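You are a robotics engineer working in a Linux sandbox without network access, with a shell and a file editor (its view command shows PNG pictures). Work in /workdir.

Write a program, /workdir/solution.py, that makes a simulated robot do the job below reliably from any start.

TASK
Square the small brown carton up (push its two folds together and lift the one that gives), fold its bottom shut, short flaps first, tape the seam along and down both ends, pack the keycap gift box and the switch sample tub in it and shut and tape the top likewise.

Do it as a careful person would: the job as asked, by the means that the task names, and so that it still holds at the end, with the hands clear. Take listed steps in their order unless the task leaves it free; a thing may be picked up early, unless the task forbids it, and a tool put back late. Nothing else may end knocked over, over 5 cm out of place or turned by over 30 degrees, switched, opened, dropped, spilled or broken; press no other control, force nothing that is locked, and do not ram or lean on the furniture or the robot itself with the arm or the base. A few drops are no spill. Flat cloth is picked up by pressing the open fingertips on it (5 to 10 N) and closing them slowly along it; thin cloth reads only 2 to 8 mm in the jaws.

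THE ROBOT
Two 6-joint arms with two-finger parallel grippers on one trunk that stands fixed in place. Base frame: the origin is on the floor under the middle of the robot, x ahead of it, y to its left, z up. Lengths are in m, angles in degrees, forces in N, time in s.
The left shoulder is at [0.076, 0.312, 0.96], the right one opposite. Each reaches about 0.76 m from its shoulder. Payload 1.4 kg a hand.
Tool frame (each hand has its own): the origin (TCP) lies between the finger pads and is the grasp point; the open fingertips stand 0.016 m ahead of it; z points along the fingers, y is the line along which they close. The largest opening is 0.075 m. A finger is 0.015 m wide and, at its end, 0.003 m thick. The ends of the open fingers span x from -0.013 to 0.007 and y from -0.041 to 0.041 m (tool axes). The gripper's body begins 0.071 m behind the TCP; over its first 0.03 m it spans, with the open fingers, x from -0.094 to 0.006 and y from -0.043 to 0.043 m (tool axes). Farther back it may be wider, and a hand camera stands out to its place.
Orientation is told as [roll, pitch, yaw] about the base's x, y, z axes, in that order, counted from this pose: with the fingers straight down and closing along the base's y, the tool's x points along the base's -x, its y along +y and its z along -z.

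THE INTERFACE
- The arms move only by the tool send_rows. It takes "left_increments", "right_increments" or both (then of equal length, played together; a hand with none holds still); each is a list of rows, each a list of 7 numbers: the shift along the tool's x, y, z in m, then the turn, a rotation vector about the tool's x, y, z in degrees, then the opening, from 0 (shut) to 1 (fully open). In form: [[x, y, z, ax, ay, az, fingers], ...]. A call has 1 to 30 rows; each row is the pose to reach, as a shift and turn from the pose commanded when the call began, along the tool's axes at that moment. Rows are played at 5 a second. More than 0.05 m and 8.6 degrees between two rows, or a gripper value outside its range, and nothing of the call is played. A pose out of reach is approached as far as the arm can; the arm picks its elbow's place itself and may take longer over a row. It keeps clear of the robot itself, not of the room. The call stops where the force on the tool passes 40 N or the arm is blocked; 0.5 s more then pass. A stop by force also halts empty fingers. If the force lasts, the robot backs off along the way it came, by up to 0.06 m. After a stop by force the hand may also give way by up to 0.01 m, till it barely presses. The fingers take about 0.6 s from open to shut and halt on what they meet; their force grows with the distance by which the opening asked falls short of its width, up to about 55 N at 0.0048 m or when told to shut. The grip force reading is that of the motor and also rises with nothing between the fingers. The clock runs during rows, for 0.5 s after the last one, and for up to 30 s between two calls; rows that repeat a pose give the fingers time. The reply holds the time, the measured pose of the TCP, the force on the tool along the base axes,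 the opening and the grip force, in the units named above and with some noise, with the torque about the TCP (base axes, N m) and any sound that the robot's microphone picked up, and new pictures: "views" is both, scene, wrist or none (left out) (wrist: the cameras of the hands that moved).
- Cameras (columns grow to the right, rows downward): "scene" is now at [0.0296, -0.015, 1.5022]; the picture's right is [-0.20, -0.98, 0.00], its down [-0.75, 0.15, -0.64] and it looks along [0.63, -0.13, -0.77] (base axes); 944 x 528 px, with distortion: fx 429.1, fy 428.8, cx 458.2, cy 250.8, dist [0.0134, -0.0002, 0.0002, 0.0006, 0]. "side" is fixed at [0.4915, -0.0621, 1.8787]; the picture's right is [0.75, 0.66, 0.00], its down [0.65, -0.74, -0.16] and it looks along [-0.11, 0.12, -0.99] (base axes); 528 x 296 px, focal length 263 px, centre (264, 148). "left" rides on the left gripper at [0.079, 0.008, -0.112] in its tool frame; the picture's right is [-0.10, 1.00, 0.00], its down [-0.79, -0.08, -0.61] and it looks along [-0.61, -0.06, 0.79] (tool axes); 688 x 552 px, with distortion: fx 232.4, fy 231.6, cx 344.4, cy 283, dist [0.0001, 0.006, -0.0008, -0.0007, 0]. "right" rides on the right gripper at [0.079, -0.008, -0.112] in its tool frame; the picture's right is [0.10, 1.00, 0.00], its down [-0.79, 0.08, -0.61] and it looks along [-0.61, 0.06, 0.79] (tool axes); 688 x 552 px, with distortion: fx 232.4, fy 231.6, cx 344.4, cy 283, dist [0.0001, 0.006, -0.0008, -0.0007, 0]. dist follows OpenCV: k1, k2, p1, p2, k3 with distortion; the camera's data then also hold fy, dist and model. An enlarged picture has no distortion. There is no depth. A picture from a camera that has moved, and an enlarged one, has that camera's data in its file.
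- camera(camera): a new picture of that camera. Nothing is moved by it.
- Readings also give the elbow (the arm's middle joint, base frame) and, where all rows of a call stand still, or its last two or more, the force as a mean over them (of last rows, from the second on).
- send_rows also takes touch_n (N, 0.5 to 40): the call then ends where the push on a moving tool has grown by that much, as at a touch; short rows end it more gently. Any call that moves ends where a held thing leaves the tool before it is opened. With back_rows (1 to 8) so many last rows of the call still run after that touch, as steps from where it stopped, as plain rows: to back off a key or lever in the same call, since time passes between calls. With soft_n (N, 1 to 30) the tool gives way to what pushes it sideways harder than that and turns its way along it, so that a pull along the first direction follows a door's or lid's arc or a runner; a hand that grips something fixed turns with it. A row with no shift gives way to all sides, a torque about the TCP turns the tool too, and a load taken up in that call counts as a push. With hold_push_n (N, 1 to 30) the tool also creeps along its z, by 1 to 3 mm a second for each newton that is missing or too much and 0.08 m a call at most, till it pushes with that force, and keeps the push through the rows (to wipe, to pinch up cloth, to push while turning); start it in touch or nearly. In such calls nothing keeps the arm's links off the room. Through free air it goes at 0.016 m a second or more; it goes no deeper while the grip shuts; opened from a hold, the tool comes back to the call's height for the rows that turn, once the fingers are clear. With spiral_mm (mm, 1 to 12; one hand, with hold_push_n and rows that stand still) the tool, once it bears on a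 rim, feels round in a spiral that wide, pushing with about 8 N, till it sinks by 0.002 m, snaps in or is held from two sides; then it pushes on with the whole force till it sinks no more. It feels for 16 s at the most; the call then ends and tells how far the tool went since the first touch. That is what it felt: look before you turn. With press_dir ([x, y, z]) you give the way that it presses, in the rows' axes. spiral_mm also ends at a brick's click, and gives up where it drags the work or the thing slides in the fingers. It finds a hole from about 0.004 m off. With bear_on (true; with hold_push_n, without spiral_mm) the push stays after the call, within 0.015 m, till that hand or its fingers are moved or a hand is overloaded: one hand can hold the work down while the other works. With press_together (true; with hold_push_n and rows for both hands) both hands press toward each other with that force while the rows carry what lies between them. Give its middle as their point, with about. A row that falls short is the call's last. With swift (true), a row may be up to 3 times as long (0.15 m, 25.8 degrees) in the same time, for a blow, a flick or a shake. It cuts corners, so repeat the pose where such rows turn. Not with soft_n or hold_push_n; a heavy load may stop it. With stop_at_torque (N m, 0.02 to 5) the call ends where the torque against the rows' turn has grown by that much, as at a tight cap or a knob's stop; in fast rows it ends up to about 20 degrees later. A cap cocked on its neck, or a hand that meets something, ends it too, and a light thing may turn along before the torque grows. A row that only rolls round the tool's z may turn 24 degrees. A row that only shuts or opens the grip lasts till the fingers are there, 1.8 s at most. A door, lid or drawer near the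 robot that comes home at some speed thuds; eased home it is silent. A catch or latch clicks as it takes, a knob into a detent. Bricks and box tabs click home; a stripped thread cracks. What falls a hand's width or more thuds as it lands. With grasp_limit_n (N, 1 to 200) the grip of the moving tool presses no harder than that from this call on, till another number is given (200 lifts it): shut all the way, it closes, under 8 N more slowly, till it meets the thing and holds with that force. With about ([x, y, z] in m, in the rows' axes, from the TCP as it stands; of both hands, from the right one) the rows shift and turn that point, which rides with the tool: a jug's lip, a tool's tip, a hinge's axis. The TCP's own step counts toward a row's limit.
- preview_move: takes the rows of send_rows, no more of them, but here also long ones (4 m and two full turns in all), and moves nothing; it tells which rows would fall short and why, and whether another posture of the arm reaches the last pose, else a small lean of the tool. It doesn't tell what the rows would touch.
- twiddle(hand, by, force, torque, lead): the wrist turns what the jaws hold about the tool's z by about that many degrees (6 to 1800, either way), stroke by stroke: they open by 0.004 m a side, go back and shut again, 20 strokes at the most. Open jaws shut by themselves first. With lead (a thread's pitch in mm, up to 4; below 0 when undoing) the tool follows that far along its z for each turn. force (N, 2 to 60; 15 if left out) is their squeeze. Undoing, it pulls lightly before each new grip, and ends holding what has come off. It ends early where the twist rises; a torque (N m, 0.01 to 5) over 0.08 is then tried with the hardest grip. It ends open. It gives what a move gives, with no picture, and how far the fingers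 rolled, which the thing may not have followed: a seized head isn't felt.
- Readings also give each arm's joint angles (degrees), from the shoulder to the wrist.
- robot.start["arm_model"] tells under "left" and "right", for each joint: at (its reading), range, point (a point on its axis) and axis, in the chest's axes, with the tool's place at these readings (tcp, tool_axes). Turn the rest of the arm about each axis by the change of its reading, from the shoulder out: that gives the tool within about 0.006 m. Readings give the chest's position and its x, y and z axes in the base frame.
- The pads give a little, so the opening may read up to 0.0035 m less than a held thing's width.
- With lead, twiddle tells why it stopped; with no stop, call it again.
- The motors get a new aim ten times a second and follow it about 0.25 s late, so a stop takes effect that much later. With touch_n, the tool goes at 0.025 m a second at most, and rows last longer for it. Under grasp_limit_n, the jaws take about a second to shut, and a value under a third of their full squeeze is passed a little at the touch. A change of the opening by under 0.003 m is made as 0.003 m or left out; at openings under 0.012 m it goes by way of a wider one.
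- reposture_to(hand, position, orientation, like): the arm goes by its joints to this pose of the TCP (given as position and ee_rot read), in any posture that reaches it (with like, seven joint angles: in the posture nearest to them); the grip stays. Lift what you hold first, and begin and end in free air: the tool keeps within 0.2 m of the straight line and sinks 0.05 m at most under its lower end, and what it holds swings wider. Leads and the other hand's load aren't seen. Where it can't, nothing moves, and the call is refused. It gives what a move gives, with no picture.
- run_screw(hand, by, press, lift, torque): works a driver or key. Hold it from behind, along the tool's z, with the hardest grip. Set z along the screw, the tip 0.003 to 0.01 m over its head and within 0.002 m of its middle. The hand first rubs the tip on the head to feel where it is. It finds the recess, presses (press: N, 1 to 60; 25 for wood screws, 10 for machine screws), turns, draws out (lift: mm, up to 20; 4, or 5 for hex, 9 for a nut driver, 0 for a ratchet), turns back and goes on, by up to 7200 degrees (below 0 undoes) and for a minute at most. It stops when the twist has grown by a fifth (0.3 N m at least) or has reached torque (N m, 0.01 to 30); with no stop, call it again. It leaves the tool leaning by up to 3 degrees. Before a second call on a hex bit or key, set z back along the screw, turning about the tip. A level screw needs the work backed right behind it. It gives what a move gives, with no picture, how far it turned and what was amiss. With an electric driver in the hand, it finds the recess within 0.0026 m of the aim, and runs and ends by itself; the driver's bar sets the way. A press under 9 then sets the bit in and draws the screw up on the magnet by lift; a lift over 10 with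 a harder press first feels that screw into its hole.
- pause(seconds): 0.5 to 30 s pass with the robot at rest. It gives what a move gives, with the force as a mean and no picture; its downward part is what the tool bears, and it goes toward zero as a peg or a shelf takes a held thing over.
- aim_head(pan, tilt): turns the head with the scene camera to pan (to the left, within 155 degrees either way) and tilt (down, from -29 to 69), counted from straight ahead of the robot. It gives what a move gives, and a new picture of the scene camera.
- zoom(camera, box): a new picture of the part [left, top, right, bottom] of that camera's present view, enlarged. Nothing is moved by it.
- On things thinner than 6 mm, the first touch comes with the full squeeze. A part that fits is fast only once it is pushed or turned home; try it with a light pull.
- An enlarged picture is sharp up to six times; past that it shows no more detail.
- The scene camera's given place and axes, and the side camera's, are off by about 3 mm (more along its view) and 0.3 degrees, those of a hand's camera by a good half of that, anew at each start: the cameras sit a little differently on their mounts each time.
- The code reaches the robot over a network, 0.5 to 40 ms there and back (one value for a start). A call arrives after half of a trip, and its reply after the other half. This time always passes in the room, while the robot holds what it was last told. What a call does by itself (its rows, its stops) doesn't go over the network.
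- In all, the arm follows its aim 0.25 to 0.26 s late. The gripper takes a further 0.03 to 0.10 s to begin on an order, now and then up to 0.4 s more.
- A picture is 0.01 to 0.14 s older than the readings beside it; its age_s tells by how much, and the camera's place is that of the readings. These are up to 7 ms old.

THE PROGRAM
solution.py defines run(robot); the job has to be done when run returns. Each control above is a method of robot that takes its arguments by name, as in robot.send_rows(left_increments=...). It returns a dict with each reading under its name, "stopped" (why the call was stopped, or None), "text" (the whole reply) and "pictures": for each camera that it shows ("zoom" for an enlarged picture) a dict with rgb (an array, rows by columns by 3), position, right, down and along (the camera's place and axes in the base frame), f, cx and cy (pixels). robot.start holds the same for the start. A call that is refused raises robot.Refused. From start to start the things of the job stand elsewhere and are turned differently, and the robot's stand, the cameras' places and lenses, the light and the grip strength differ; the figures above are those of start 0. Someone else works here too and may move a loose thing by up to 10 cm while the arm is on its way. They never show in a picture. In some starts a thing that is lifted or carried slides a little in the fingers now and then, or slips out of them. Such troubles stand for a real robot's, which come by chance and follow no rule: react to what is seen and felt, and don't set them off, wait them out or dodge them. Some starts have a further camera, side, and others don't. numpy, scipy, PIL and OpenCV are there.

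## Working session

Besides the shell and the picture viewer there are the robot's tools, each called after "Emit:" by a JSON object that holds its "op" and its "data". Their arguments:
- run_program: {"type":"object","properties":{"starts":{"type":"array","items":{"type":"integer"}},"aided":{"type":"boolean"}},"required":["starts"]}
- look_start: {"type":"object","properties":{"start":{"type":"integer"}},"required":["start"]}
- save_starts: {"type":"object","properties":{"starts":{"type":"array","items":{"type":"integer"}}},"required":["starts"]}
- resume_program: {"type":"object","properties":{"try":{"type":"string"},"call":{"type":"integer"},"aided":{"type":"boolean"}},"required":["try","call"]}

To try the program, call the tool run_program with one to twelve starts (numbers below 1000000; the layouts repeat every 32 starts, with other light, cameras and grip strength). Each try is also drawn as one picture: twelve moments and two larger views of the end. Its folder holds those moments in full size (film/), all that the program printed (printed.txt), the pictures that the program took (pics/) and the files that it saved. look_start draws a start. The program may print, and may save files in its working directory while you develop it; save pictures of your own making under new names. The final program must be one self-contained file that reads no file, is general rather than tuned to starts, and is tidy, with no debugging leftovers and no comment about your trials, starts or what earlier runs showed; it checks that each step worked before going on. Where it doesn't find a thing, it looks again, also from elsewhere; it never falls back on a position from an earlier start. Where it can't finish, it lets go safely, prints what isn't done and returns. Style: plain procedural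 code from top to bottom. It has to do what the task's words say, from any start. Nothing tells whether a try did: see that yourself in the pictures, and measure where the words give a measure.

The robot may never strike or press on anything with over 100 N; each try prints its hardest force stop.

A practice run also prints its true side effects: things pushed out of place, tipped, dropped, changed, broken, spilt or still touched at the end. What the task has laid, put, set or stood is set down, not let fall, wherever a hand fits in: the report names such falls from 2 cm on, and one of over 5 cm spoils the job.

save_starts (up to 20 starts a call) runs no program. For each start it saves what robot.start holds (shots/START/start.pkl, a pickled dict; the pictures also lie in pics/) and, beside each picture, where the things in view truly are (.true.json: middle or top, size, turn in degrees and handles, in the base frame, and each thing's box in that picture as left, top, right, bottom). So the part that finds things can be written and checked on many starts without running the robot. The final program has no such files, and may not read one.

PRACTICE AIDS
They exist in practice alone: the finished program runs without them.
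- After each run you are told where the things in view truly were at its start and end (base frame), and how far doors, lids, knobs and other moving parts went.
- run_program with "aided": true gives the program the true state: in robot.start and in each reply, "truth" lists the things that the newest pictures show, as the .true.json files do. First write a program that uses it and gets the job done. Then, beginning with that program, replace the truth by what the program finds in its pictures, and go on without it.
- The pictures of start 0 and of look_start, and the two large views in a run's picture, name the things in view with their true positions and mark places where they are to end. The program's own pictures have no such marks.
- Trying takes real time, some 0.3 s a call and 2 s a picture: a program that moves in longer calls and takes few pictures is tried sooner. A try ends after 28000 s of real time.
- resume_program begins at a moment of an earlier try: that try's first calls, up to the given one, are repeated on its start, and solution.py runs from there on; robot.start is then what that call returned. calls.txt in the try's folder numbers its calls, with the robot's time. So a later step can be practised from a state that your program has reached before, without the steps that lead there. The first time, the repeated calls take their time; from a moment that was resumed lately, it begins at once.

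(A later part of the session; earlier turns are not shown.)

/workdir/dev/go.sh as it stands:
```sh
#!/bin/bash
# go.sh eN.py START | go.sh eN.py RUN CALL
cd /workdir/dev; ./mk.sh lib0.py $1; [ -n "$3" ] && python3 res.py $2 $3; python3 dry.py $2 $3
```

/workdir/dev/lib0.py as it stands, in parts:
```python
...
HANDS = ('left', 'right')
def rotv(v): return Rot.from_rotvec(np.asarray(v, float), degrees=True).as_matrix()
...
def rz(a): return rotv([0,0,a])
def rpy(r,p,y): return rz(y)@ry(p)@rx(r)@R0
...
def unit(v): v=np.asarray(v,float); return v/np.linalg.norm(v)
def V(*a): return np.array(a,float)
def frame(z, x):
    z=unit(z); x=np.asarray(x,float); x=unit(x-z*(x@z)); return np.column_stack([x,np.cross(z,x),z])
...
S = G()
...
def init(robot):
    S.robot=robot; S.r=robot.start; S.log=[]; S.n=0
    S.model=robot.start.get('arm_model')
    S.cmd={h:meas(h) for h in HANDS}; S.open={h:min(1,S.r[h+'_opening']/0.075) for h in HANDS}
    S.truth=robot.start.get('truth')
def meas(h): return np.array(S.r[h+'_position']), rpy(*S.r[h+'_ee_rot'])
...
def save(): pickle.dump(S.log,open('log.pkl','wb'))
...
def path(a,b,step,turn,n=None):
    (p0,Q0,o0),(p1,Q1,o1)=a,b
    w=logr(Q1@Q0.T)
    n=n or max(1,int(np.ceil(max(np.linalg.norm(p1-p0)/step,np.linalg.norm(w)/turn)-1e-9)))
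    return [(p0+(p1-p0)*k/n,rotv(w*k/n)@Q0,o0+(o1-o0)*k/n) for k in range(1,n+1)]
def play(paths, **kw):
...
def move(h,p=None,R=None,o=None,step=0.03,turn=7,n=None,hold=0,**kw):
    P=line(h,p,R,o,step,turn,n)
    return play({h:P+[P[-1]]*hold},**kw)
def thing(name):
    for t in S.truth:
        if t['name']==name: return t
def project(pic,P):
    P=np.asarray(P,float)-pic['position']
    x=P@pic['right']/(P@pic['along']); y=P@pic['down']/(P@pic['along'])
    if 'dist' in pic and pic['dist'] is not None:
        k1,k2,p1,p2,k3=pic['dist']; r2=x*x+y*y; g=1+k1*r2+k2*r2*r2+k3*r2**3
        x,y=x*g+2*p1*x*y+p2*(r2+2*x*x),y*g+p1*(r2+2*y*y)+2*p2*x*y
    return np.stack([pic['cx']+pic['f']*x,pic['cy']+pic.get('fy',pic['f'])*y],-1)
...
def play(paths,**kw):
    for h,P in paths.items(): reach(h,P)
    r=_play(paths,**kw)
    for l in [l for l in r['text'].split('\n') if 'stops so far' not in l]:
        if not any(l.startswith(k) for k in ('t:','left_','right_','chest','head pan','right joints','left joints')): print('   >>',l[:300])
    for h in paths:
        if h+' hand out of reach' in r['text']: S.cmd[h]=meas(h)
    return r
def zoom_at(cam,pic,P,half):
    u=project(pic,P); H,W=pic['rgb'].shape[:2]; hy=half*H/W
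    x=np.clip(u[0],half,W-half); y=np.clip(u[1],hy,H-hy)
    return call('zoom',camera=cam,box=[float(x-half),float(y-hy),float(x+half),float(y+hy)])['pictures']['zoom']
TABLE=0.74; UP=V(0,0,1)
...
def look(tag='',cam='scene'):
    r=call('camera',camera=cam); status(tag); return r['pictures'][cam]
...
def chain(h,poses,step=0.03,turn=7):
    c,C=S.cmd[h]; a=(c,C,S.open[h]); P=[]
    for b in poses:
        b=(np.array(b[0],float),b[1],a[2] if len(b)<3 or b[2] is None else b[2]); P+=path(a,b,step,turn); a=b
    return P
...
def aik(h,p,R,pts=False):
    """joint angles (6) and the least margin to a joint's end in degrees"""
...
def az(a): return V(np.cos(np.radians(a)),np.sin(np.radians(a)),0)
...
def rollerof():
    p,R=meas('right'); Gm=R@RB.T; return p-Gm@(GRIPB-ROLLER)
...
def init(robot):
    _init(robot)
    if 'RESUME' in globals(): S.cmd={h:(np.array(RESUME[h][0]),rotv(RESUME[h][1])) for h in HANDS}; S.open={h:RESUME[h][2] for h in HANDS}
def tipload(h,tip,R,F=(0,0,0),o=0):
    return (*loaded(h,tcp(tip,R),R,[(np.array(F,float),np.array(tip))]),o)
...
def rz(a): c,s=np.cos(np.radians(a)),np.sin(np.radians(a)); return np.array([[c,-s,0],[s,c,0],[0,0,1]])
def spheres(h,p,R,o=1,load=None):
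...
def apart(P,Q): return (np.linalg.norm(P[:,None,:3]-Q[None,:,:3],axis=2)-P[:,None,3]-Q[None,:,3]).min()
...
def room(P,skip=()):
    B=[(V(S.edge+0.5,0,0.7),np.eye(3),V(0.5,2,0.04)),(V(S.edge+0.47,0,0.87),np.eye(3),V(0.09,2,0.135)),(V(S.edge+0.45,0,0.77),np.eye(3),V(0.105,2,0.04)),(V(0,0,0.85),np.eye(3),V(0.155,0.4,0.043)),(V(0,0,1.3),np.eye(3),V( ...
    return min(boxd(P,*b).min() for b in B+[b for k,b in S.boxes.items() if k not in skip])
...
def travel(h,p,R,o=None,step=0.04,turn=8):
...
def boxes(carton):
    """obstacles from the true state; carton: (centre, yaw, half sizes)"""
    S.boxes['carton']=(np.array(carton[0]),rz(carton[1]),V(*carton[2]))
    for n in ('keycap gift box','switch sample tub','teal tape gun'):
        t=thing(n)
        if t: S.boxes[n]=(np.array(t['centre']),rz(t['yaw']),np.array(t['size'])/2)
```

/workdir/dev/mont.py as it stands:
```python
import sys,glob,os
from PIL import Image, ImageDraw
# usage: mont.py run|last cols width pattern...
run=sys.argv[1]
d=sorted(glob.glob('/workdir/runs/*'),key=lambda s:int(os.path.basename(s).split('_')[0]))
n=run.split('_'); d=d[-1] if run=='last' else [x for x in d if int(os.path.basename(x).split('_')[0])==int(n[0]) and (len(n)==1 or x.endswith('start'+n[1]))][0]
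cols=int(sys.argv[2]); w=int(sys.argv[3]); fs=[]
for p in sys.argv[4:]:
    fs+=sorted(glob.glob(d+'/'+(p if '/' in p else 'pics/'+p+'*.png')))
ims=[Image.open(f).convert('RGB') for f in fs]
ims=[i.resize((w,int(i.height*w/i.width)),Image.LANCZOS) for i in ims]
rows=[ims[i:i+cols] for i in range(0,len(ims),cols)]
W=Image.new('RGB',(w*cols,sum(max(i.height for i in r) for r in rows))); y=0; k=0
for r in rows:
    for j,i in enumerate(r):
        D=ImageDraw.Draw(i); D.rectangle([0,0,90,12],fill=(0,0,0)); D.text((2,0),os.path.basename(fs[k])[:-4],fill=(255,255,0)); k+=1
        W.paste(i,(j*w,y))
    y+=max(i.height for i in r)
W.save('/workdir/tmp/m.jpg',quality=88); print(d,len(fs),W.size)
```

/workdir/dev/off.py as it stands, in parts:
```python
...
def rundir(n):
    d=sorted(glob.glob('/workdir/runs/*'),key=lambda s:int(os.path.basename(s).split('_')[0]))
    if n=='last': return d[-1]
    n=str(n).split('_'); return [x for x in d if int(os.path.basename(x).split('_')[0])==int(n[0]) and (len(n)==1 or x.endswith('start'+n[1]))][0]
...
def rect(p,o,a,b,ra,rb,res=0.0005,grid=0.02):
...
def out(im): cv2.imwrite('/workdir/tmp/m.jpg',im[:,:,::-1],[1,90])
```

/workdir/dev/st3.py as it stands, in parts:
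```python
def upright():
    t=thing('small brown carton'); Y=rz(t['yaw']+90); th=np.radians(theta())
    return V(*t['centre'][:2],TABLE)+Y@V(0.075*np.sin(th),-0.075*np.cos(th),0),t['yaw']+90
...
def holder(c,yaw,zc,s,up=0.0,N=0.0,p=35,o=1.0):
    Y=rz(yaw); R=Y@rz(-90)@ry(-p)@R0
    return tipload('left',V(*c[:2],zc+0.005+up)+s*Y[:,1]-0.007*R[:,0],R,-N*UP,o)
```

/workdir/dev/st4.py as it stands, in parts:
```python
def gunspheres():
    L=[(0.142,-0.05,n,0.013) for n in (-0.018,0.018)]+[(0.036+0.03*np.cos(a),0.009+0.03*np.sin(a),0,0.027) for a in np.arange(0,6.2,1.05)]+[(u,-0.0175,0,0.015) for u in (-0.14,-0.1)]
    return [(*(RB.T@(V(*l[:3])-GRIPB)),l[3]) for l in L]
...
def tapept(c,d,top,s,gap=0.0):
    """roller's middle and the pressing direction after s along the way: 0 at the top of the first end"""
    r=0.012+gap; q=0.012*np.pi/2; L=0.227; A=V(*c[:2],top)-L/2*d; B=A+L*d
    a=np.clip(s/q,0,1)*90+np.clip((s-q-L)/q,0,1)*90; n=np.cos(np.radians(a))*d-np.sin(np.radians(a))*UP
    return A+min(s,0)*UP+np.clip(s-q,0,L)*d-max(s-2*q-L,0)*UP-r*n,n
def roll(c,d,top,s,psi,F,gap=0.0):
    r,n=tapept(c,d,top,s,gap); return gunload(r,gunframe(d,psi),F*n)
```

View /workdir/tmp/m.jpg

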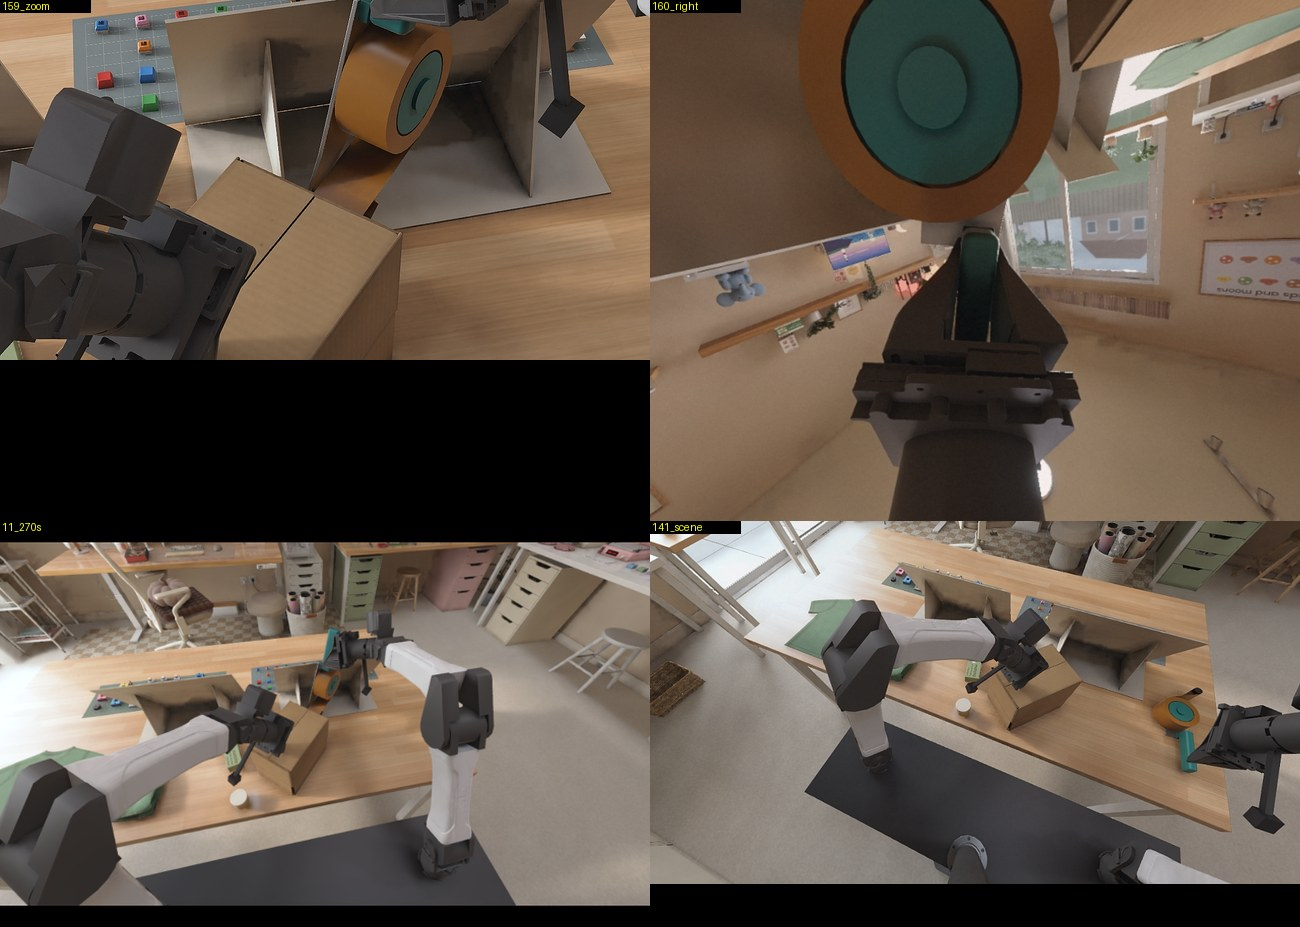

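```bash
cd /workdir/dev; cat >> st4.py <<'E'
def trueroller():
    g=thing('teal tape gun'); c=np.array(g['centre']); h=unit(np.array(g['handles'][0])-c); n=(meas('right')[1]@RB.T)[:,2]; n=unit(n-h*(h@n))
    a=np.degrees(np.arctan2(-0.0167,-0.0933)); u=rotv(-a*n)@h; return c+0.142*u-0.05*np.cross(n,u),u
def tshow2(tag,c,d,top,cam='scene'):
    pic=look(tag,cam)
    if 'Fake' in str(type(S.robot)): return pic,V(0,0,0)
    r,u=trueroller(); side=np.cross(UP,d); f=lambda p:f'{p@d*1000:.0f},{p@side*1000:.0f},{p[2]*1000:.0f}'; o=V(*c[:2],top); F=np.array(S.r['right_wrist_force']); FL=np.array(S.r['left_wrist_force'])
    print(f"    roller {f(r-o)} read {f(rollerof()-o)} psi {np.degrees(np.arctan2(-u@d,-u[2])):.0f} F {f(F/1000)} FL {f(FL/1000)}",[t['name'] for t in S.truth if 'tape' in t['name'] and 'gun' not in t['name']])
    return pic,r-rollerof()
E
cat > e7.py <<'E'
def run(robot):
    init(robot)
    try:
        look(); c,yaw=upright(); zc=TABLE+0.176; d=az(yaw+90); top=0.919
        pic,e=tshow2('hover',c,d,top); cc=c-e; tp=top-e[2]; print(e)
        go=lambda *W,step=0.005:play({'right':chain('right',[roll(cc,d,tp,*w) for w in W],step,3)})
        go((-0.06,-5,0,0.01)); pic,e=tshow2('near',c,d,top); cc=c-e; tp=top-e[2]
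        go((-0.06,-5,2)); tshow2('2',c,d,top)
        go((-0.06,-5,6)); tshow2('6',c,d,top)
        go((-0.03,-5,6)); tshow2('-30',c,d,top)
        go((0,-5,6)); tshow2('0',c,d,top)
        go(*[(s,0,6) for s in (0.005,0.01,0.015,0.02)],(0.04,0,7)); pic,_=tshow2('40',c,d,top)
        go((0.11,0,7)); pic,_=tshow2('110',c,d,top); zoom_at('scene',pic,tapept(c,d,top,0.05)[0],80); look('','right'); look('','left')
    finally:
        save()
E
./go.sh "st1.py st2.py st3.py st4.py e7.py" 45_18 128
```

```text
dry ok 19 calls 16 s; margins {'left': 99, 'right': 42}
```

Emit:
{"op": "resume_program", "data": {"try": "045_start18", "call": 128, "aided": true}}

```text
start 18: the program ran to its end; ended at 286 s after 19 calls; force stops 0; side effects: parcel carton back bottom is still touched; parcel carton front bottom is still touched; parcel gun is still touched; picture: runs/046_start18/film.png
truly, at the start (base frame, m): small brown carton middle [0.476, -0.118, 0.742], turned -89.0 degrees; keycap gift box middle [0.51, 0.196, 0.758], turned -162.0 degrees; small brown carton inside top [0.431, -0.119, 0.818], turned -89.0 degrees; switch sample tub middle [0.338, 0.175, 0.761], turned 173.0 degrees; small brown carton front bottom flap middle [0.387, -0.119, 0.742], turned to 0.0 degrees (shut 90.0, open 0.0); small brown carton left bottom flap middle [0.39, -0.084, 0.748], turned to 0.0 degrees (shut 90.0, open 0.0); small brown carton back bottom flap middle [0.389, -0.269, 0.751], turned to 0.0 degrees (shut 90.0, open 0.0); small brown carton left wall middle [0.475, -0.083, 0.748], turned to 2.0 degrees (shut 90.0, open 0.0); small brown carton back wall middle [0.478, -0.268, 0.751], turned to 178.0 degrees (shut 90.0, open 0.0); small brown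 carton left top flap middle [0.56, -0.082, 0.748], turned to 0.0 degrees (shut 90.0, open 0.0); small brown carton front top flap middle [0.565, -0.117, 0.742], turned to 0.0 degrees (shut 90.0, open 0.0); small brown carton back top flap middle [0.567, -0.267, 0.751], turned to 0.0 degrees (shut 90.0, open 0.0); folded green t-shirt middle [0.436, 0.514, 0.77], turned -89.0 degrees; folded green t-shirt middle [0.433, 0.505, 0.75], turned -91.0 degrees; macro pad leaflet middle [0.721, -0.2, 0.873], turned 90.0 degrees; teal tape gun middle [0.554, -0.506, 0.769], turned 3.0 degrees
truly, at the end (base frame, m): small brown carton middle [0.406, -0.07, 0.866], turned -42.0 degrees; keycap gift box middle [0.51, 0.204, 0.758], turned -167.0 degrees; small brown carton inside top [0.457, -0.013, 0.911], turned -42.0 degrees; switch sample tub middle [0.338, 0.175, 0.761], turned 173.0 degrees; small brown carton left bottom flap middle [0.402, 0.036, 0.908], turned to 97.4 degrees (shut 90.0, open 0.0); teal tape gun middle [0.526, -0.075, 1.065], turned 133.0 degrees; small brown carton left wall middle [0.374, 0.061, 0.866], turned to 89.4 degrees (shut 90.0, open 0.0); small brown carton front bottom flap middle [0.431, -0.042, 0.917], turned to 90.7 degrees (shut 90.0, open 0.0); small brown carton back bottom flap middle [0.484, 0.015, 0.917], turned to 90.6 degrees (shut 90.0, open 0.0); small brown carton back wall middle [0.509, 0.043, 0.866], turned to 90.6 degrees (shut 90.0, open 0.0); small brown carton right bottom flap middle [0.513, -0.062, 0.91], turned to 95.5 degrees (shut 90.0, open 0.0); small brown carton left top flap middle [0.374, 0.061, 0.781], turned to -0.0 degrees (shut 90.0, open 0.0); small brown carton front top flap middle [0.406, -0.07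, 0.778], turned to 0.4 degrees (shut 90.0, open 0.0); small brown carton back top flap middle [0.509, 0.043, 0.778], turned to 1.0 degrees (shut 90.0, open 0.0); small brown carton right wall middle [0.541, -0.088, 0.866], turned to 89.4 degrees (shut 90.0, open 0.0); small brown carton right top flap middle [0.541, -0.088, 0.782], turned to -0.0 degrees (shut 90.0, open 0.0)
truly, parts that move: small brown carton front bottom flap turns from 90 (shut) to 0 (open) degrees: 0 at the start, 0 to 90.7 on the way, 90.7 at the end; small brown carton left bottom flap turns from 90 (shut) to 0 (open) degrees: 0 at the start, 0 to 97.4 on the way, 97.4 at the end; small brown carton back bottom flap turns from 90 (shut) to 0 (open) degrees: 0 at the start, 0 to 90.6 on the way, 90.6 at the end; small brown carton left wall turns from 90 (shut) to 0 (open) degrees: 2 at the start, 2 to 89.8 on the way, 89.4 at the end; small brown carton back wall turns from 90 (shut) to 0 (open) degrees: 178 at the start, 90.2 to 178 on the way, 90.6 at the end; small brown carton left top flap turns from 90 (shut) to 0 (open) degrees: 0 at the start, 0 to 0 on the way, -0 at the end; small brown carton front top flap turns from 90 (shut) to 0 (open) degrees: 0 at the start, 0 to 0.4 on the way, 0.4 at the end; small brown carton back top flap turns from 90 (shut) to 0 (open) degrees: 0 at the start, 0 to 1 on the way, 1 at the end
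[1]  C=406,-70,866 y-42 t90 Kbf=90.4 Fbf=90.4 Lbf=97.4 Rbf=91.6 Ktf=1.0 Kw=90.6 Lw=89.4 Rw=89.4
[2] hover C=406,-70,866 y-42 t90 Kbf=90.4 Fbf=90.4 Lbf=97.4 Rbf=91.6 Ktf=1.0 Kw=90.6 Lw=89.4 Rw=89.4
    roller -132,5,-48 read -153,-1,-58 psi -17 F -3,-2,-4 FL 0,0,19 []
[-0.0193  0.0098  0.0095]
[4] near C=406,-70,866 y-42 t90 Kbf=90.4 Fbf=90.4 Lbf=97.4 Rbf=91.6 Ktf=1.0 Kw=90.6 Lw=89.4 Rw=89.4
    roller -136,-3,-60 read -158,-8,-67 psi -12 F -4,-2,-3 FL 0,-0,19 []
[6] 2 C=406,-70,866 y-42 t90 Kbf=90.4 Fbf=90.5 Lbf=97.4 Rbf=91.7 Ktf=1.0 Kw=90.6 Lw=89.4 Rw=89.4
    roller -126,-1,-57 read -145,-6,-65 psi -12 F 0,2,-6 FL 0,-0,20 []
[8] 6 C=406,-70,866 y-42 t90 Kbf=90.4 Fbf=90.5 Lbf=97.4 Rbf=91.9 Ktf=1.0 Kw=90.6 Lw=89.4 Rw=89.4
    roller -126,-0,-59 read -140,-5,-65 psi -12 F -8,-1,-3 FL 0,-0,20 []
   >> heard: rip
[10] -30 C=406,-70,866 y-42 t90 Kbf=90.4 Fbf=90.5 Lbf=97.4 Rbf=92.1 Ktf=1.0 Kw=90.6 Lw=89.4 Rw=89.4
    roller -127,4,-33 read -140,-2,-40 psi -11 F -1,3,-8 FL 1,0,20 []
   >> heard: rip
[12] 0 C=406,-70,866 y-42 t90 Kbf=90.5 Fbf=90.5 Lbf=97.4 Rbf=93.2 Ktf=1.0 Kw=90.6 Lw=89.4 Rw=89.4
    roller -116,0,7 read -132,-5,-3 psi -14 F 1,7,3 FL 1,-0,21 []
   >> heard: rip
[14] 40 C=406,-70,866 y-42 t90 Kbf=90.6 Fbf=90.7 Lbf=97.4 Rbf=95.2 Ktf=0.9 Kw=90.6 Lw=89.4 Rw=89.4
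    roller -79,1,10 read -102,-2,2 psi -10 F -3,-2,7 FL -0,-1,19 []
   >> heard: rip, rip
[16] 110 C=406,-70,866 y-42 t90 Kbf=90.6 Fbf=90.7 Lbf=97.4 Rbf=95.5 Ktf=1.0 Kw=90.6 Lw=89.4 Rw=89.4
    roller -26,-3,10 read -46,-7,6 psi -6 F -2,-3,7 FL -0,-0,19 []
[18]  C=406,-70,866 y-42 t90 Kbf=90.6 Fbf=90.7 Lbf=97.4 Rbf=95.5 Ktf=1.0 Kw=90.6 Lw=89.4 Rw=89.4
[19]  C=406,-70,866 y-42 t90 Kbf=90.6 Fbf=90.7 Lbf=97.4 Rbf=95.5 Ktf=1.0 Kw=90.6 Lw=89.4 Rw=89.4
```

```bash
cd /workdir/dev
ls ../runs/046_start18/pics | grep png | tr '\n' ' '; python3 mont.py 46 2 650 '*zoom' '*left'
```

```text
162_right.png 163_scene.png 164_scene.png 166_scene.png 168_scene.png 170_scene.png 172_scene.png 174_scene.png 176_scene.png 178_scene.png 179_zoom.png 180_right.png 181_left.png /workdir/runs/046_start18 2 (1300, 521)
```

View /workdir/tmp/m.jpg

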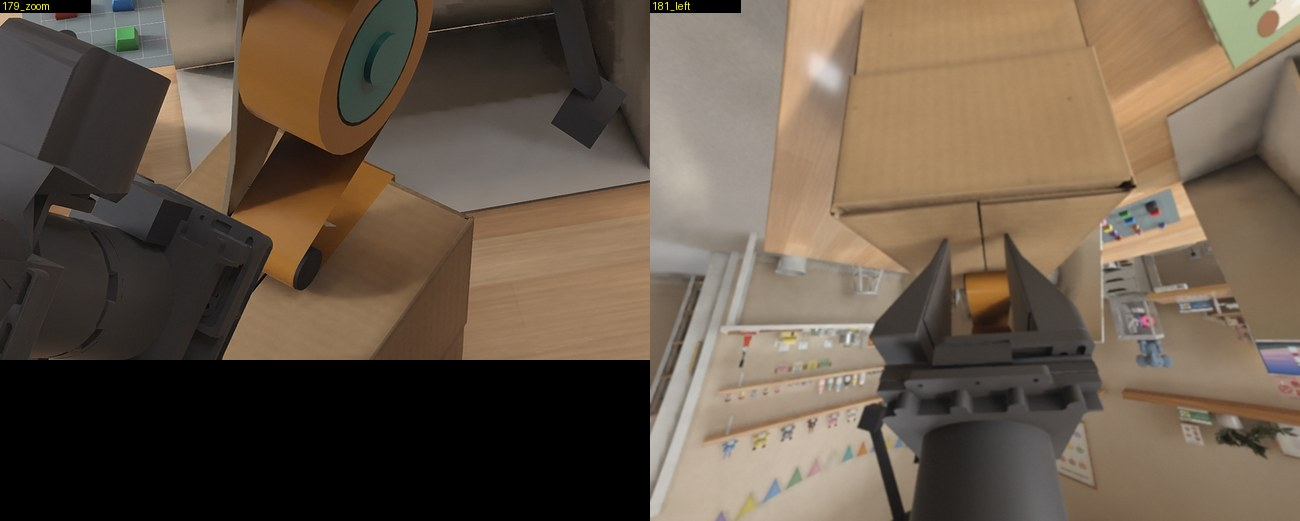

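```bash
cd /workdir/dev; cat >> st4.py <<'E'
def sidehold(c,yaw,top,style,up=0.0,N=0.0):
    s,lean,side=style; Y=rz(yaw); z=unit(-UP-np.tan(np.radians(lean))*Y[:,0]-np.tan(np.radians(side))*Y[:,1]); R=frame(z,np.cross(z,Y[:,0]))
    if R[:,0]@Y[:,1]<0: R=R@rz(180)
    return tipload('left',V(*c[:2],top+up)+0.058*Y[:,0]+s*Y[:,1],R,-N*UP,0)
E
cat > /tmp/t.py <<'E'
import sys; sys.path.insert(0,'/workdir/dev')
from lib0 import *
for f in ('st3','st4'): exec(open(f'/workdir/dev/{f}.py').read())
L=gunspheres()
def way(c,d,top,pe):
    return [(-0.06,-5),(0,-5),(0.05,0),(0.14,0)],[(0.14,0),(0.18,10),(0.24,35),(0.265,pe),(0.32,pe),(0.32,20)]
for c,yaw in ((V(0.457,-0.013,0.74),48),(V(0.457,-0.013,0.74),58),(V(0.457,-0.06,0.74),58),(V(0.457,-0.06,0.74),48),(V(0.457,-0.1,0.74),48)):
    d=az(yaw+90); top=0.919; W1,W2=way(c,d,top,58)
    P=[roll(c,d,top,s,p,0) for s,p in W2]; G=[spheres('right',p,R,0.3,L) for p,R,o in P]
    P1=[roll(c,d,top,s,p,0) for s,p in W1]; G1=[spheres('right',p,R,0.3,L) for p,R,o in P1]
    print(c,yaw,'margin',[round(aik('right',*p[:2])[1]) for p in P1+P],'room',[round(room(g)*1000) for g in G1+G])
    res=[]
    for st in [(s,l,p) for s in (-0.06,-0.03,0,0.03) for l in (20,30,40,50) for p in (0,15,30,45)]:
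        p,R,o=sidehold(c,yaw,top,st); m=aik('left',p,R)[1]
        if m<3: continue
        A=spheres('left',p,R,0); res.append((round(min(apart(A,g) for g in G)*1000),round(m),st))
    print(sorted(res)[-3:])
    A=spheres('left',*holder(c,yaw,0.916,0.07)[:2],0.5); print('hold1',[round(apart(A,g)*1000) for g in G1])
E
python3 /tmp/t.py
```

```text
[ 0.457 -0.013  0.74 ] 48 margin [48, 48, 57, 68, 68, 76, 54, 35, 35, 62] room [0, 6, 49, 110, 110, 110, 26, -27, -26, 51]
[(-3, 42, (0.03, 40, 45)), (-3, 61, (0, 20, 45)), (9, 51, (0.03, 30, 45))]
hold1 [176, 174, 131, 40]
[ 0.457 -0.013  0.74 ] 58 margin [40, 33, 47, 56, 56, 72, 62, 43, 43, 54] room [-21, -9, 35, 103, 103, 122, 28, -35, -35, 58]
[(24, 30, (0.03, 50, 30)), (25, 50, (-0.06, 40, 45)), (32, 39, (-0.06, 50, 45))]
hold1 [176, 175, 132, 43]
[ 0.457 -0.06   0.74 ] 58 margin [35, 33, 41, 50, 50, 65, 54, 43, 36, 46] room [-20, -10, 34, 103, 103, 137, 34, -36, -36, 72]
[(24, 42, (-0.03, 50, 45)), (26, 44, (-0.06, 40, 45)), (35, 35, (-0.06, 50, 45))]
hold1 [176, 174, 132, 44]
[ 0.457 -0.06   0.74 ] 48 margin [43, 43, 51, 62, 62, 70, 57, 35, 35, 53] room [1, 6, 48, 110, 110, 127, 30, -22, -22, 60]
[(10, 46, (0, 40, 45)), (15, 45, (0.03, 40, 45)), (17, 35, (0.03, 50, 45))]
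hold1 [176, 175, 132, 42]
[ 0.457 -0.1    0.74 ] 48 margin [38, 38, 45, 56, 56, 66, 57, 36, 36, 47] room [1, 6, 48, 110, 110, 140, 37, -22, -23, 72]
[(19, 19, (0.03, 40, 30)), (20, 36, (0, 50, 45)), (23, 15, (-0.03, 50, 45))]
hold1 [176, 175, 132, 43]
```

```bash
cd /workdir/dev; cat > /tmp/t.py <<'E'
import sys; sys.path.insert(0,'/workdir/dev')
from off import *
p=pic('45','141_scene')
im=rect(p,(0,0,0.893),(0,-1,0),(1,0,0),(-0.45,0.45),(-0.12,0.25),0.0008,0.05); out(im)
for f in ('st3','st4'): exec(open(f'/workdir/dev/{f}.py').read())
L=gunspheres(); c,yaw=V(0.457,-0.013,0.74),48; d=az(yaw+90)
g=spheres('right',*roll(c,d,0.919,0.32,58,0)[:2],0.3,L); A=spheres('left',*sidehold(c,yaw,0.919,(0.03,30,45))[:2],0)
D=np.linalg.norm(g[:,None,:3]-A[None,:,:3],axis=2)-g[:,None,3]-A[None,:,3]
for k in np.argsort(D.ravel())[:5]: i,j=np.unravel_index(k,D.shape); print(i,j,len(g),len(A),D[i,j].round(3),g[i],A[j])
print(g[-8:])
E
python3 /tmp/t.py
```

```text
37 36 47 37 0.033 [0.2003 0.219  1.0508 0.015 ] [0.132  0.2745 1.0794 0.045 ]
19 36 47 37 0.034 [0.1531 0.2163 1.0297 0.    ] [0.132  0.2745 1.0794 0.045 ]
24 36 47 37 0.036 [0.1499 0.2195 1.0222 0.    ] [0.132  0.2745 1.0794 0.045 ]
25 36 47 37 0.042 [0.1251 0.2051 1.0266 0.    ] [0.132  0.2745 1.0794 0.045 ]
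32 9 47 37 0.044 [0.3412 0.0906 0.9969 0.027 ] [0.4081 0.1145 1.0022 0.    ]
[[ 0.1023  0.1171  1.0487  0.045 ]
 [ 0.0951  0.0459  1.0674  0.045 ]
 [ 0.0896 -0.0076  1.1003  0.04  ]
 [ 0.0842 -0.0612  1.1332  0.04  ]
 [ 0.0788 -0.1147  1.166   0.04  ]
 [ 0.0734 -0.1683  1.1989  0.04  ]
 [ 0.0705 -0.1962  1.1391  0.045 ]
 [ 0.0677 -0.2242  1.0794  0.045 ]]
```

View /workdir/tmp/m.jpg

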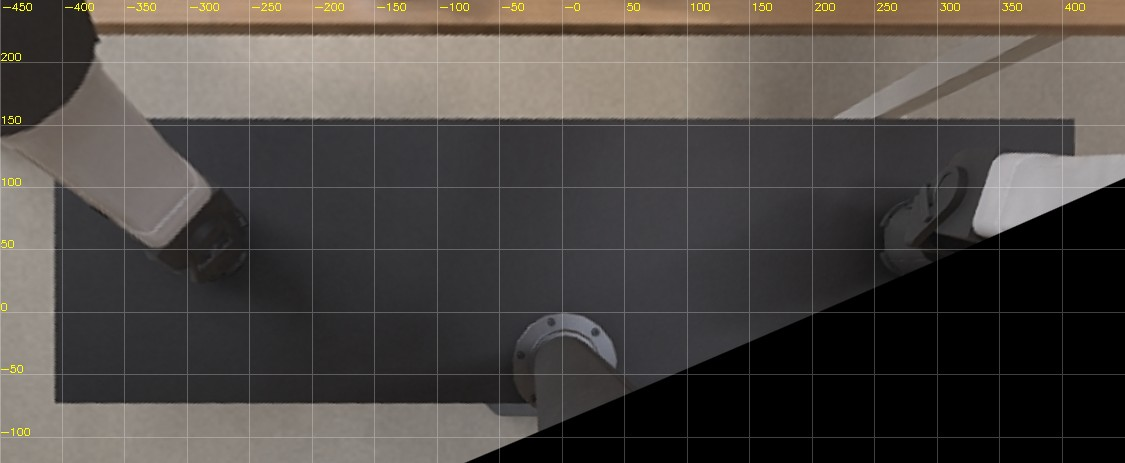

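```bash
cd /workdir/dev; sed -i 's/(V(0,0,1.3),np.eye(3),V(0.07,0.09,0.4))/(V(-0.042,0,1.3),np.eye(3),V(0.032,0.032,0.4))/' lib0.py
cat > e7.py <<'E'
def run(robot):
    init(robot)
    try:
        look(); c,yaw=upright(); zc=TABLE+0.176; d=az(yaw+90); top=0.919; S.load['right']=gunspheres(); boxes((c+0.09*UP,yaw,(0.078,0.113,0.088))); S.boxes.pop('teal tape gun',0)
        e=V(-0.0185,0.0105,0.007); cc=c-e; tp=top-e[2]
        go=lambda *W,step=0.005:play({'right':chain('right',[roll(cc,d,tp,*w) for w in W],step,3)})
        go((0.13,0,7)); tshow2('130',c,d,top)
        play({'left':chain('left',[holder(c,yaw,zc,0.07,0.012,0,o=0.5),holder(c,yaw,zc,0.10,0.03,0,o=0.3)],0.01)}); tshow2('let go',c,d,top)
        st=(0.0,42,35); travel('left',*sidehold(c,yaw,top,st,0.025)); move('left',*sidehold(c,yaw,top,st,0,16),step=0.008); tshow2('side',c,d,top)
        go((0.18,10,7),(0.235,35,7)); tshow2('235',c,d,top)
        go((0.246,45,7),(0.252,50,7),(0.258,55,6),(0.265,58,6)); tshow2('265',c,d,top)
        go((0.29,58,6)); tshow2('290',c,d,top)
        go((0.32,58,6)); pic,_=tshow2('320',c,d,top); zoom_at('scene',pic,tapept(c,d,top,0.25)[0],80)
        for psi in (45,35,25,15): go((0.32,psi,6)); tshow2(f'psi {psi}',c,d,top)
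        go((0.32,15,0,0.03)); pic,_=tshow2('off',c,d,top); zoom_at('scene',pic,tapept(c,d,top,0.25)[0],80)
    finally:
        save()
E
./go.sh "st1.py st2.py st3.py st4.py e7.py" 46_18 147
```

```text
dry ok 29 calls 39 s; margins {'left': 18, 'right': 32}
```

Emit:
{"op": "resume_program", "data": {"try": "046_start18", "call": 147, "aided": true}}

```text
start 18: the program ran to its end; ended at 331 s after 29 calls; force stops 1, the hardest at 42 N; side effects: parcel carton back bottom is still touched; parcel gun is still touched; picture: runs/047_start18/film.png
truly, at the start (base frame, m): small brown carton middle [0.476, -0.118, 0.742], turned -89.0 degrees; keycap gift box middle [0.51, 0.196, 0.758], turned -162.0 degrees; small brown carton inside top [0.431, -0.119, 0.818], turned -89.0 degrees; switch sample tub middle [0.338, 0.175, 0.761], turned 173.0 degrees; small brown carton front bottom flap middle [0.387, -0.119, 0.742], turned to 0.0 degrees (shut 90.0, open 0.0); small brown carton left bottom flap middle [0.39, -0.084, 0.748], turned to 0.0 degrees (shut 90.0, open 0.0); small brown carton back bottom flap middle [0.389, -0.269, 0.751], turned to 0.0 degrees (shut 90.0, open 0.0); small brown carton left wall middle [0.475, -0.083, 0.748], turned to 2.0 degrees (shut 90.0, open 0.0); small brown carton back wall middle [0.478, -0.268, 0.751], turned to 178.0 degrees (shut 90.0, open 0.0); small brown carton left top flap middle [0.56, -0.082, 0.748], turned to 0.0 degrees (shut 90.0, open 0.0); small brown carton front top flap middle [0.565, -0.117, 0.742], turned to 0.0 degrees (shut 90.0, open 0.0); small brown carton back top flap middle [0.567, -0.267, 0.751], turned to 0.0 degrees (shut 90.0, open 0.0); folded green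 t-shirt middle [0.436, 0.514, 0.77], turned -89.0 degrees; folded green t-shirt middle [0.433, 0.505, 0.75], turned -91.0 degrees; macro pad leaflet middle [0.721, -0.2, 0.873], turned 90.0 degrees; teal tape gun middle [0.554, -0.506, 0.769], turned 3.0 degrees
truly, at the end (base frame, m): small brown carton middle [0.405, -0.068, 0.866], turned -43.0 degrees; keycap gift box middle [0.51, 0.204, 0.758], turned -167.0 degrees; small brown carton inside top [0.457, -0.012, 0.911], turned -43.0 degrees; switch sample tub middle [0.338, 0.175, 0.761], turned 173.0 degrees; small brown carton back bottom flap middle [0.484, 0.016, 0.917], turned to 90.6 degrees (shut 90.0, open 0.0); teal tape gun middle [0.345, 0.063, 1.008], turned -113.0 degrees; small brown carton back wall middle [0.51, 0.044, 0.866], turned to 90.6 degrees (shut 90.0, open 0.0); small brown carton left bottom flap middle [0.403, 0.038, 0.908], turned to 97.4 degrees (shut 90.0, open 0.0); small brown carton front bottom flap middle [0.431, -0.04, 0.917], turned to 90.7 degrees (shut 90.0, open 0.0); small brown carton right bottom flap middle [0.512, -0.062, 0.91], turned to 94.6 degrees (shut 90.0, open 0.0); small brown carton left wall middle [0.375, 0.063, 0.866], turned to 89.4 degrees (shut 90.0, open 0.0); small brown carton right wall middle [0.54, -0.088, 0.866], turned to 89.4 degrees (shut 90.0, open 0.0); small brown carton back top flap middle [0.509, 0.043, 0.778], turned to 1.6 degrees (shut 90.0, open 0.0); small brown carton left top flap middle [0.375, 0.063, 0.782], turned to -0.0 degrees (shut 90.0, open 0.0); small brown carton right top flap middle [0.54, -0.088, 0.782], turned to -0.0 degrees (shut 90.0, open 0.0); small brown carton front top flap middle [0.406, -0.068,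 0.778], turned to 1.3 degrees (shut 90.0, open 0.0)
truly, parts that move: small brown carton front bottom flap turns from 90 (shut) to 0 (open) degrees: 0 at the start, 0 to 90.7 on the way, 90.7 at the end; small brown carton left bottom flap turns from 90 (shut) to 0 (open) degrees: 0 at the start, 0 to 97.4 on the way, 97.4 at the end; small brown carton back bottom flap turns from 90 (shut) to 0 (open) degrees: 0 at the start, 0 to 90.6 on the way, 90.6 at the end; small brown carton left wall turns from 90 (shut) to 0 (open) degrees: 2 at the start, 2 to 89.4 on the way, 89.4 at the end; small brown carton back wall turns from 90 (shut) to 0 (open) degrees: 178 at the start, 90.6 to 178 on the way, 90.6 at the end; small brown carton left top flap turns from 90 (shut) to 0 (open) degrees: 0 at the start, 0 to 0 on the way, -0 at the end; small brown carton front top flap turns from 90 (shut) to 0 (open) degrees: 0 at the start, -1.8 to 4.6 on the way, 1.3 at the end; small brown carton back top flap turns from 90 (shut) to 0 (open) degrees: 0 at the start, -3.3 to 3.2 on the way, 1.6 at the end
Ktf=0.9 Kw=90.6 Lw=89.4 Rw=89.4
    roller -7,-4,10 read -25,-8,6 psi -6 F -2,-1,6 FL -0,0,19 []
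[5] let go C=406,-70,866 y-42 t90 Kbf=90.6 Fbf=90.7 Lbf=97.4 Rbf=95.6 Ktf=0.9 Kw=90.6 Lw=89.4 Rw=89.4
    roller -5,-6,10 read -24,-8,6 psi -6 F -2,-2,6 FL -4,-1,1 []
[8] side C=403,-73,866 y-42 t90 Kbf=90.6 Fbf=90.7 Lbf=97.4 Rbf=95.5 Ktf=-1.6 Ftf=3.0 Kw=90.6 Lw=89.4 Rw=89.4
    roller -4,-3,9 read -22,-7,6 psi -6 F -1,0,5 FL 2,-3,25 []
   >> the left forearm leant on something, up to 4 N
   >> heard: rip
[11] 235 C=402,-74,866 y-42 t90 Kbf=90.6 Fbf=90.7 Lbf=97.4 Rbf=95.5 Ktf=-3.3 Ftf=4.6 Kw=90.6 Lw=89.4 Rw=89.4
    roller 72,-9,11 read 65,-12,24 psi 34 F -5,-0,10 FL 4,-1,23 []
   >> the left forearm leant on something, up to 27 N
[13] 265 C=403,-73,866 y-42 t90 Kbf=90.6 Fbf=90.7 Lbf=97.4 Rbf=95.5 Ktf=-2.3 Ftf=3.7 Kw=90.6 Lw=89.4 Rw=89.4
    roller 89,58,13 read 54,49,37 psi 32 F -28,6,20 FL 3,-0,22 []
   >> the left forearm leant on something, up to 28 N
   >> stopped in row 4 (right hand): the force on the tool passed its limit at 42 N (the readings are from after the stop); the commanded pose is now the measured one
[15] 290 C=405,-71,866 y-42 t90 Kbf=90.6 Fbf=90.7 Lbf=97.4 Rbf=95.5 Ftf=0.8 Kw=90.6 Lw=89.4 Rw=89.4
    roller 81,66,14 read 57,57,32 psi 33 F -6,7,6 FL -0,0,1 []
   >> the left forearm leant on something, up to 27 N
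[17] 320 C=408,-65,866 y-43 t90 Kbf=90.6 Fbf=90.7 Lbf=97.4 Rbf=95.2 Ktf=3.2 Ftf=-1.8 Kw=90.6 Lw=89.4 Rw=89.4
    roller 44,81,14 read 36,32,13 psi 87 F 3,-1,6 FL 2,2,3 []
[20] psi 45 C=407,-66,866 y-43 t90 Kbf=90.6 Fbf=90.7 Lbf=97.4 Rbf=95.1 Ktf=1.9 Kw=90.6 Lw=89.4 Rw=89.4
    roller 41,79,12 read 28,14,8 psi 72 F 4,-0,6 FL 1,1,3 []
[22] psi 35 C=406,-67,866 y-43 t90 Kbf=90.6 Fbf=90.7 Lbf=97.4 Rbf=95.0 Ktf=1.0 Kw=90.6 Lw=89.4 Rw=89.4
    roller 38,81,11 read 21,-1,3 psi 60 F 3,-2,9 FL 0,1,2 []
[24] psi 25 C=406,-68,866 y-43 t90 Kbf=90.6 Fbf=90.7 Lbf=97.4 Rbf=94.9 Ktf=0.7 Ftf=0.6 Kw=90.6 Lw=89.4 Rw=89.4
    roller 36,80,11 read 14,-14,-2 psi 47 F -1,-0,7 FL 1,1,3 []
   >> the left forearm leant on something, up to 6 N
[26] psi 15 C=403,-71,866 y-43 t90 Kbf=90.6 Fbf=90.7 Lbf=97.4 Rbf=94.8 Ktf=-0.7 Ftf=3.8 Kw=90.6 Lw=89.4 Rw=89.4
    roller 35,83,11 read 12,-25,-13 psi 37 F 0,1,4 FL 1,-0,2 []
   >> the left forearm leant on something, up to 4 N
   >> heard: snap
[28] off C=405,-68,866 y-43 t90 Kbf=90.6 Fbf=90.7 Lbf=97.4 Rbf=94.6 Ktf=1.6 Ftf=1.3 Kw=90.6 Lw=89.4 Rw=89.4
    roller 145,116,-24 read 131,-1,-66 psi 21 F -2,3,-5 FL 1,-1,4 []
```

```bash
cd /workdir/dev; ls ../runs/047_start18/pics | grep png | tr '\n' ' '; ls ../runs/047_start18/film; python3 mont.py 47 2 650 'film/0[4578]*'
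```

```text
184_left.png 185_scene.png 187_scene.png 189_scene.png 192_scene.png 195_scene.png 197_scene.png 199_scene.png 201_scene.png 202_zoom.png 204_scene.png 206_scene.png 208_scene.png 210_scene.png 212_scene.png 213_zoom.png 00_270s.png
01_286s.png
02_288s.png
03_291s.png
04_296s.png
05_311s.png
06_312s.png
07_321s.png
08_323s.png
09_325s.png
10_331s.png
11_331s.png
/workdir/runs/047_start18 4 (1300, 812)
```

View /workdir/tmp/m.jpg

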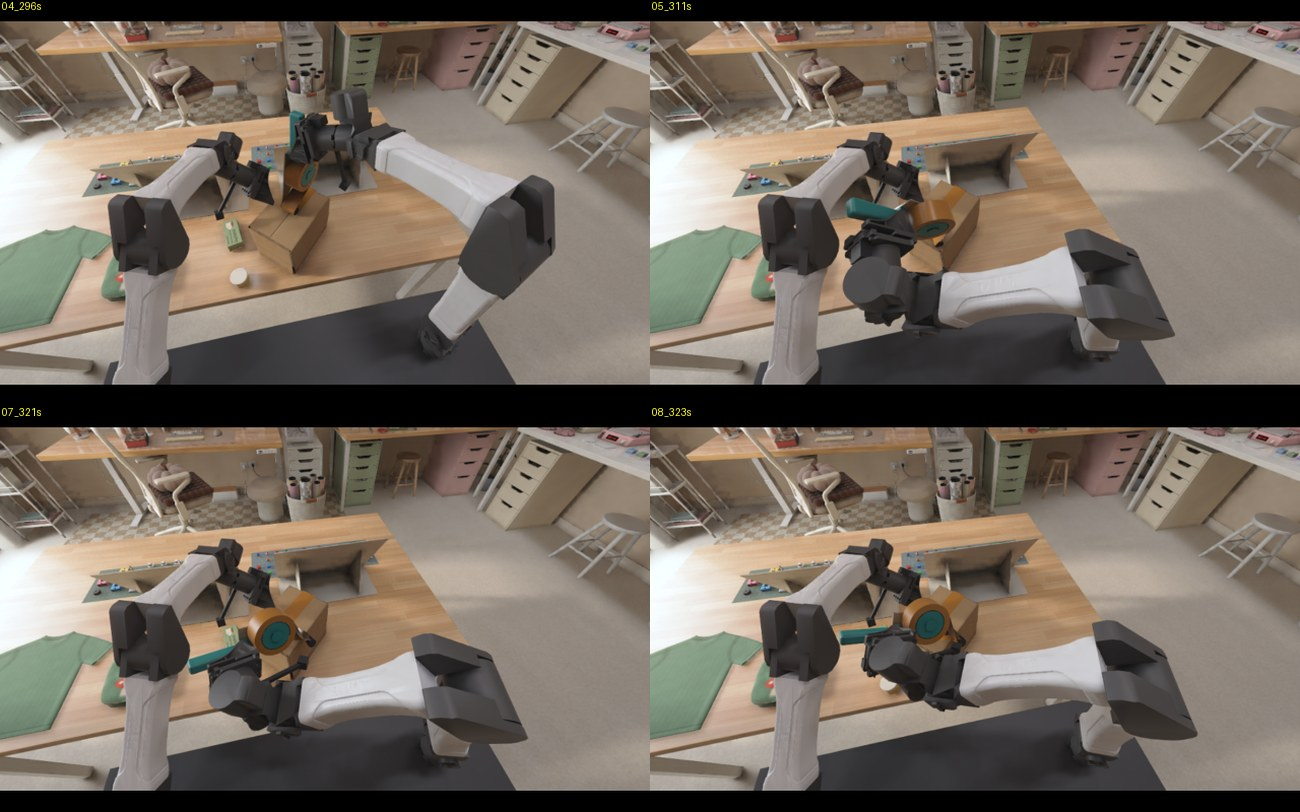

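```bash
cd /workdir/dev; cat > /tmp/t.py <<'E'
import sys; sys.path.insert(0,'/workdir/dev')
from off import *
exec(open('/workdir/dev/st4.py').read())
Lg=pickle.load(open(rundir('47')+'/log.pkl','rb')); ims=[]
for n,name in ((11,'195_scene'),(13,'197_scene')):
    r=Lg[n-1][3]; p=pic('47',name); im=cv2.resize(p['rgb'],None,fx=2.5,fy=2.5,interpolation=cv2.INTER_CUBIC)
    sp={}
    for h in HANDS:
        sp[h]=P=spheres(h,np.array(r[h+'_position']),rpy(*r[h+'_ee_rot']),r[h+'_opening']/0.075,gunspheres() if h=='right' else None)
        for q in P:
            u=project(p,q[:3])*2.5; z=(q[:3]-p['position'])@p['along']; cv2.circle(im,(int(u[0]),int(u[1])),max(2,int(q[3]*p['f']/z*2.5)),(255,0,0) if h=='left' else (0,255,0),1)
    g,A=sp['right'],sp['left']; D=np.linalg.norm(g[:,None,:3]-A[None,:,:3],axis=2)-g[:,None,3]-A[None,:,3]
    for k in np.argsort(D.ravel())[:3]: i,j=np.unravel_index(k,D.shape); print(i,j,len(g),len(A),D[i,j].round(3),g[i],A[j])
    print(r['left_joint angles'],r['right_joint angles'])
    ims.append(im[250:950,600:1300])
out(np.hstack(ims))
E
python3 /tmp/t.py
```

```text
Traceback (most recent call last):
  File "/tmp/t.py", line 9, in <module>
    sp[h]=P=spheres(h,np.array(r[h+'_position']),rpy(*r[h+'_ee_rot']),r[h+'_opening']/0.075,gunspheres() if h=='right' else None)
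                               ~^^^^^^^^^^^^^^^
KeyError: 'left_position'
```

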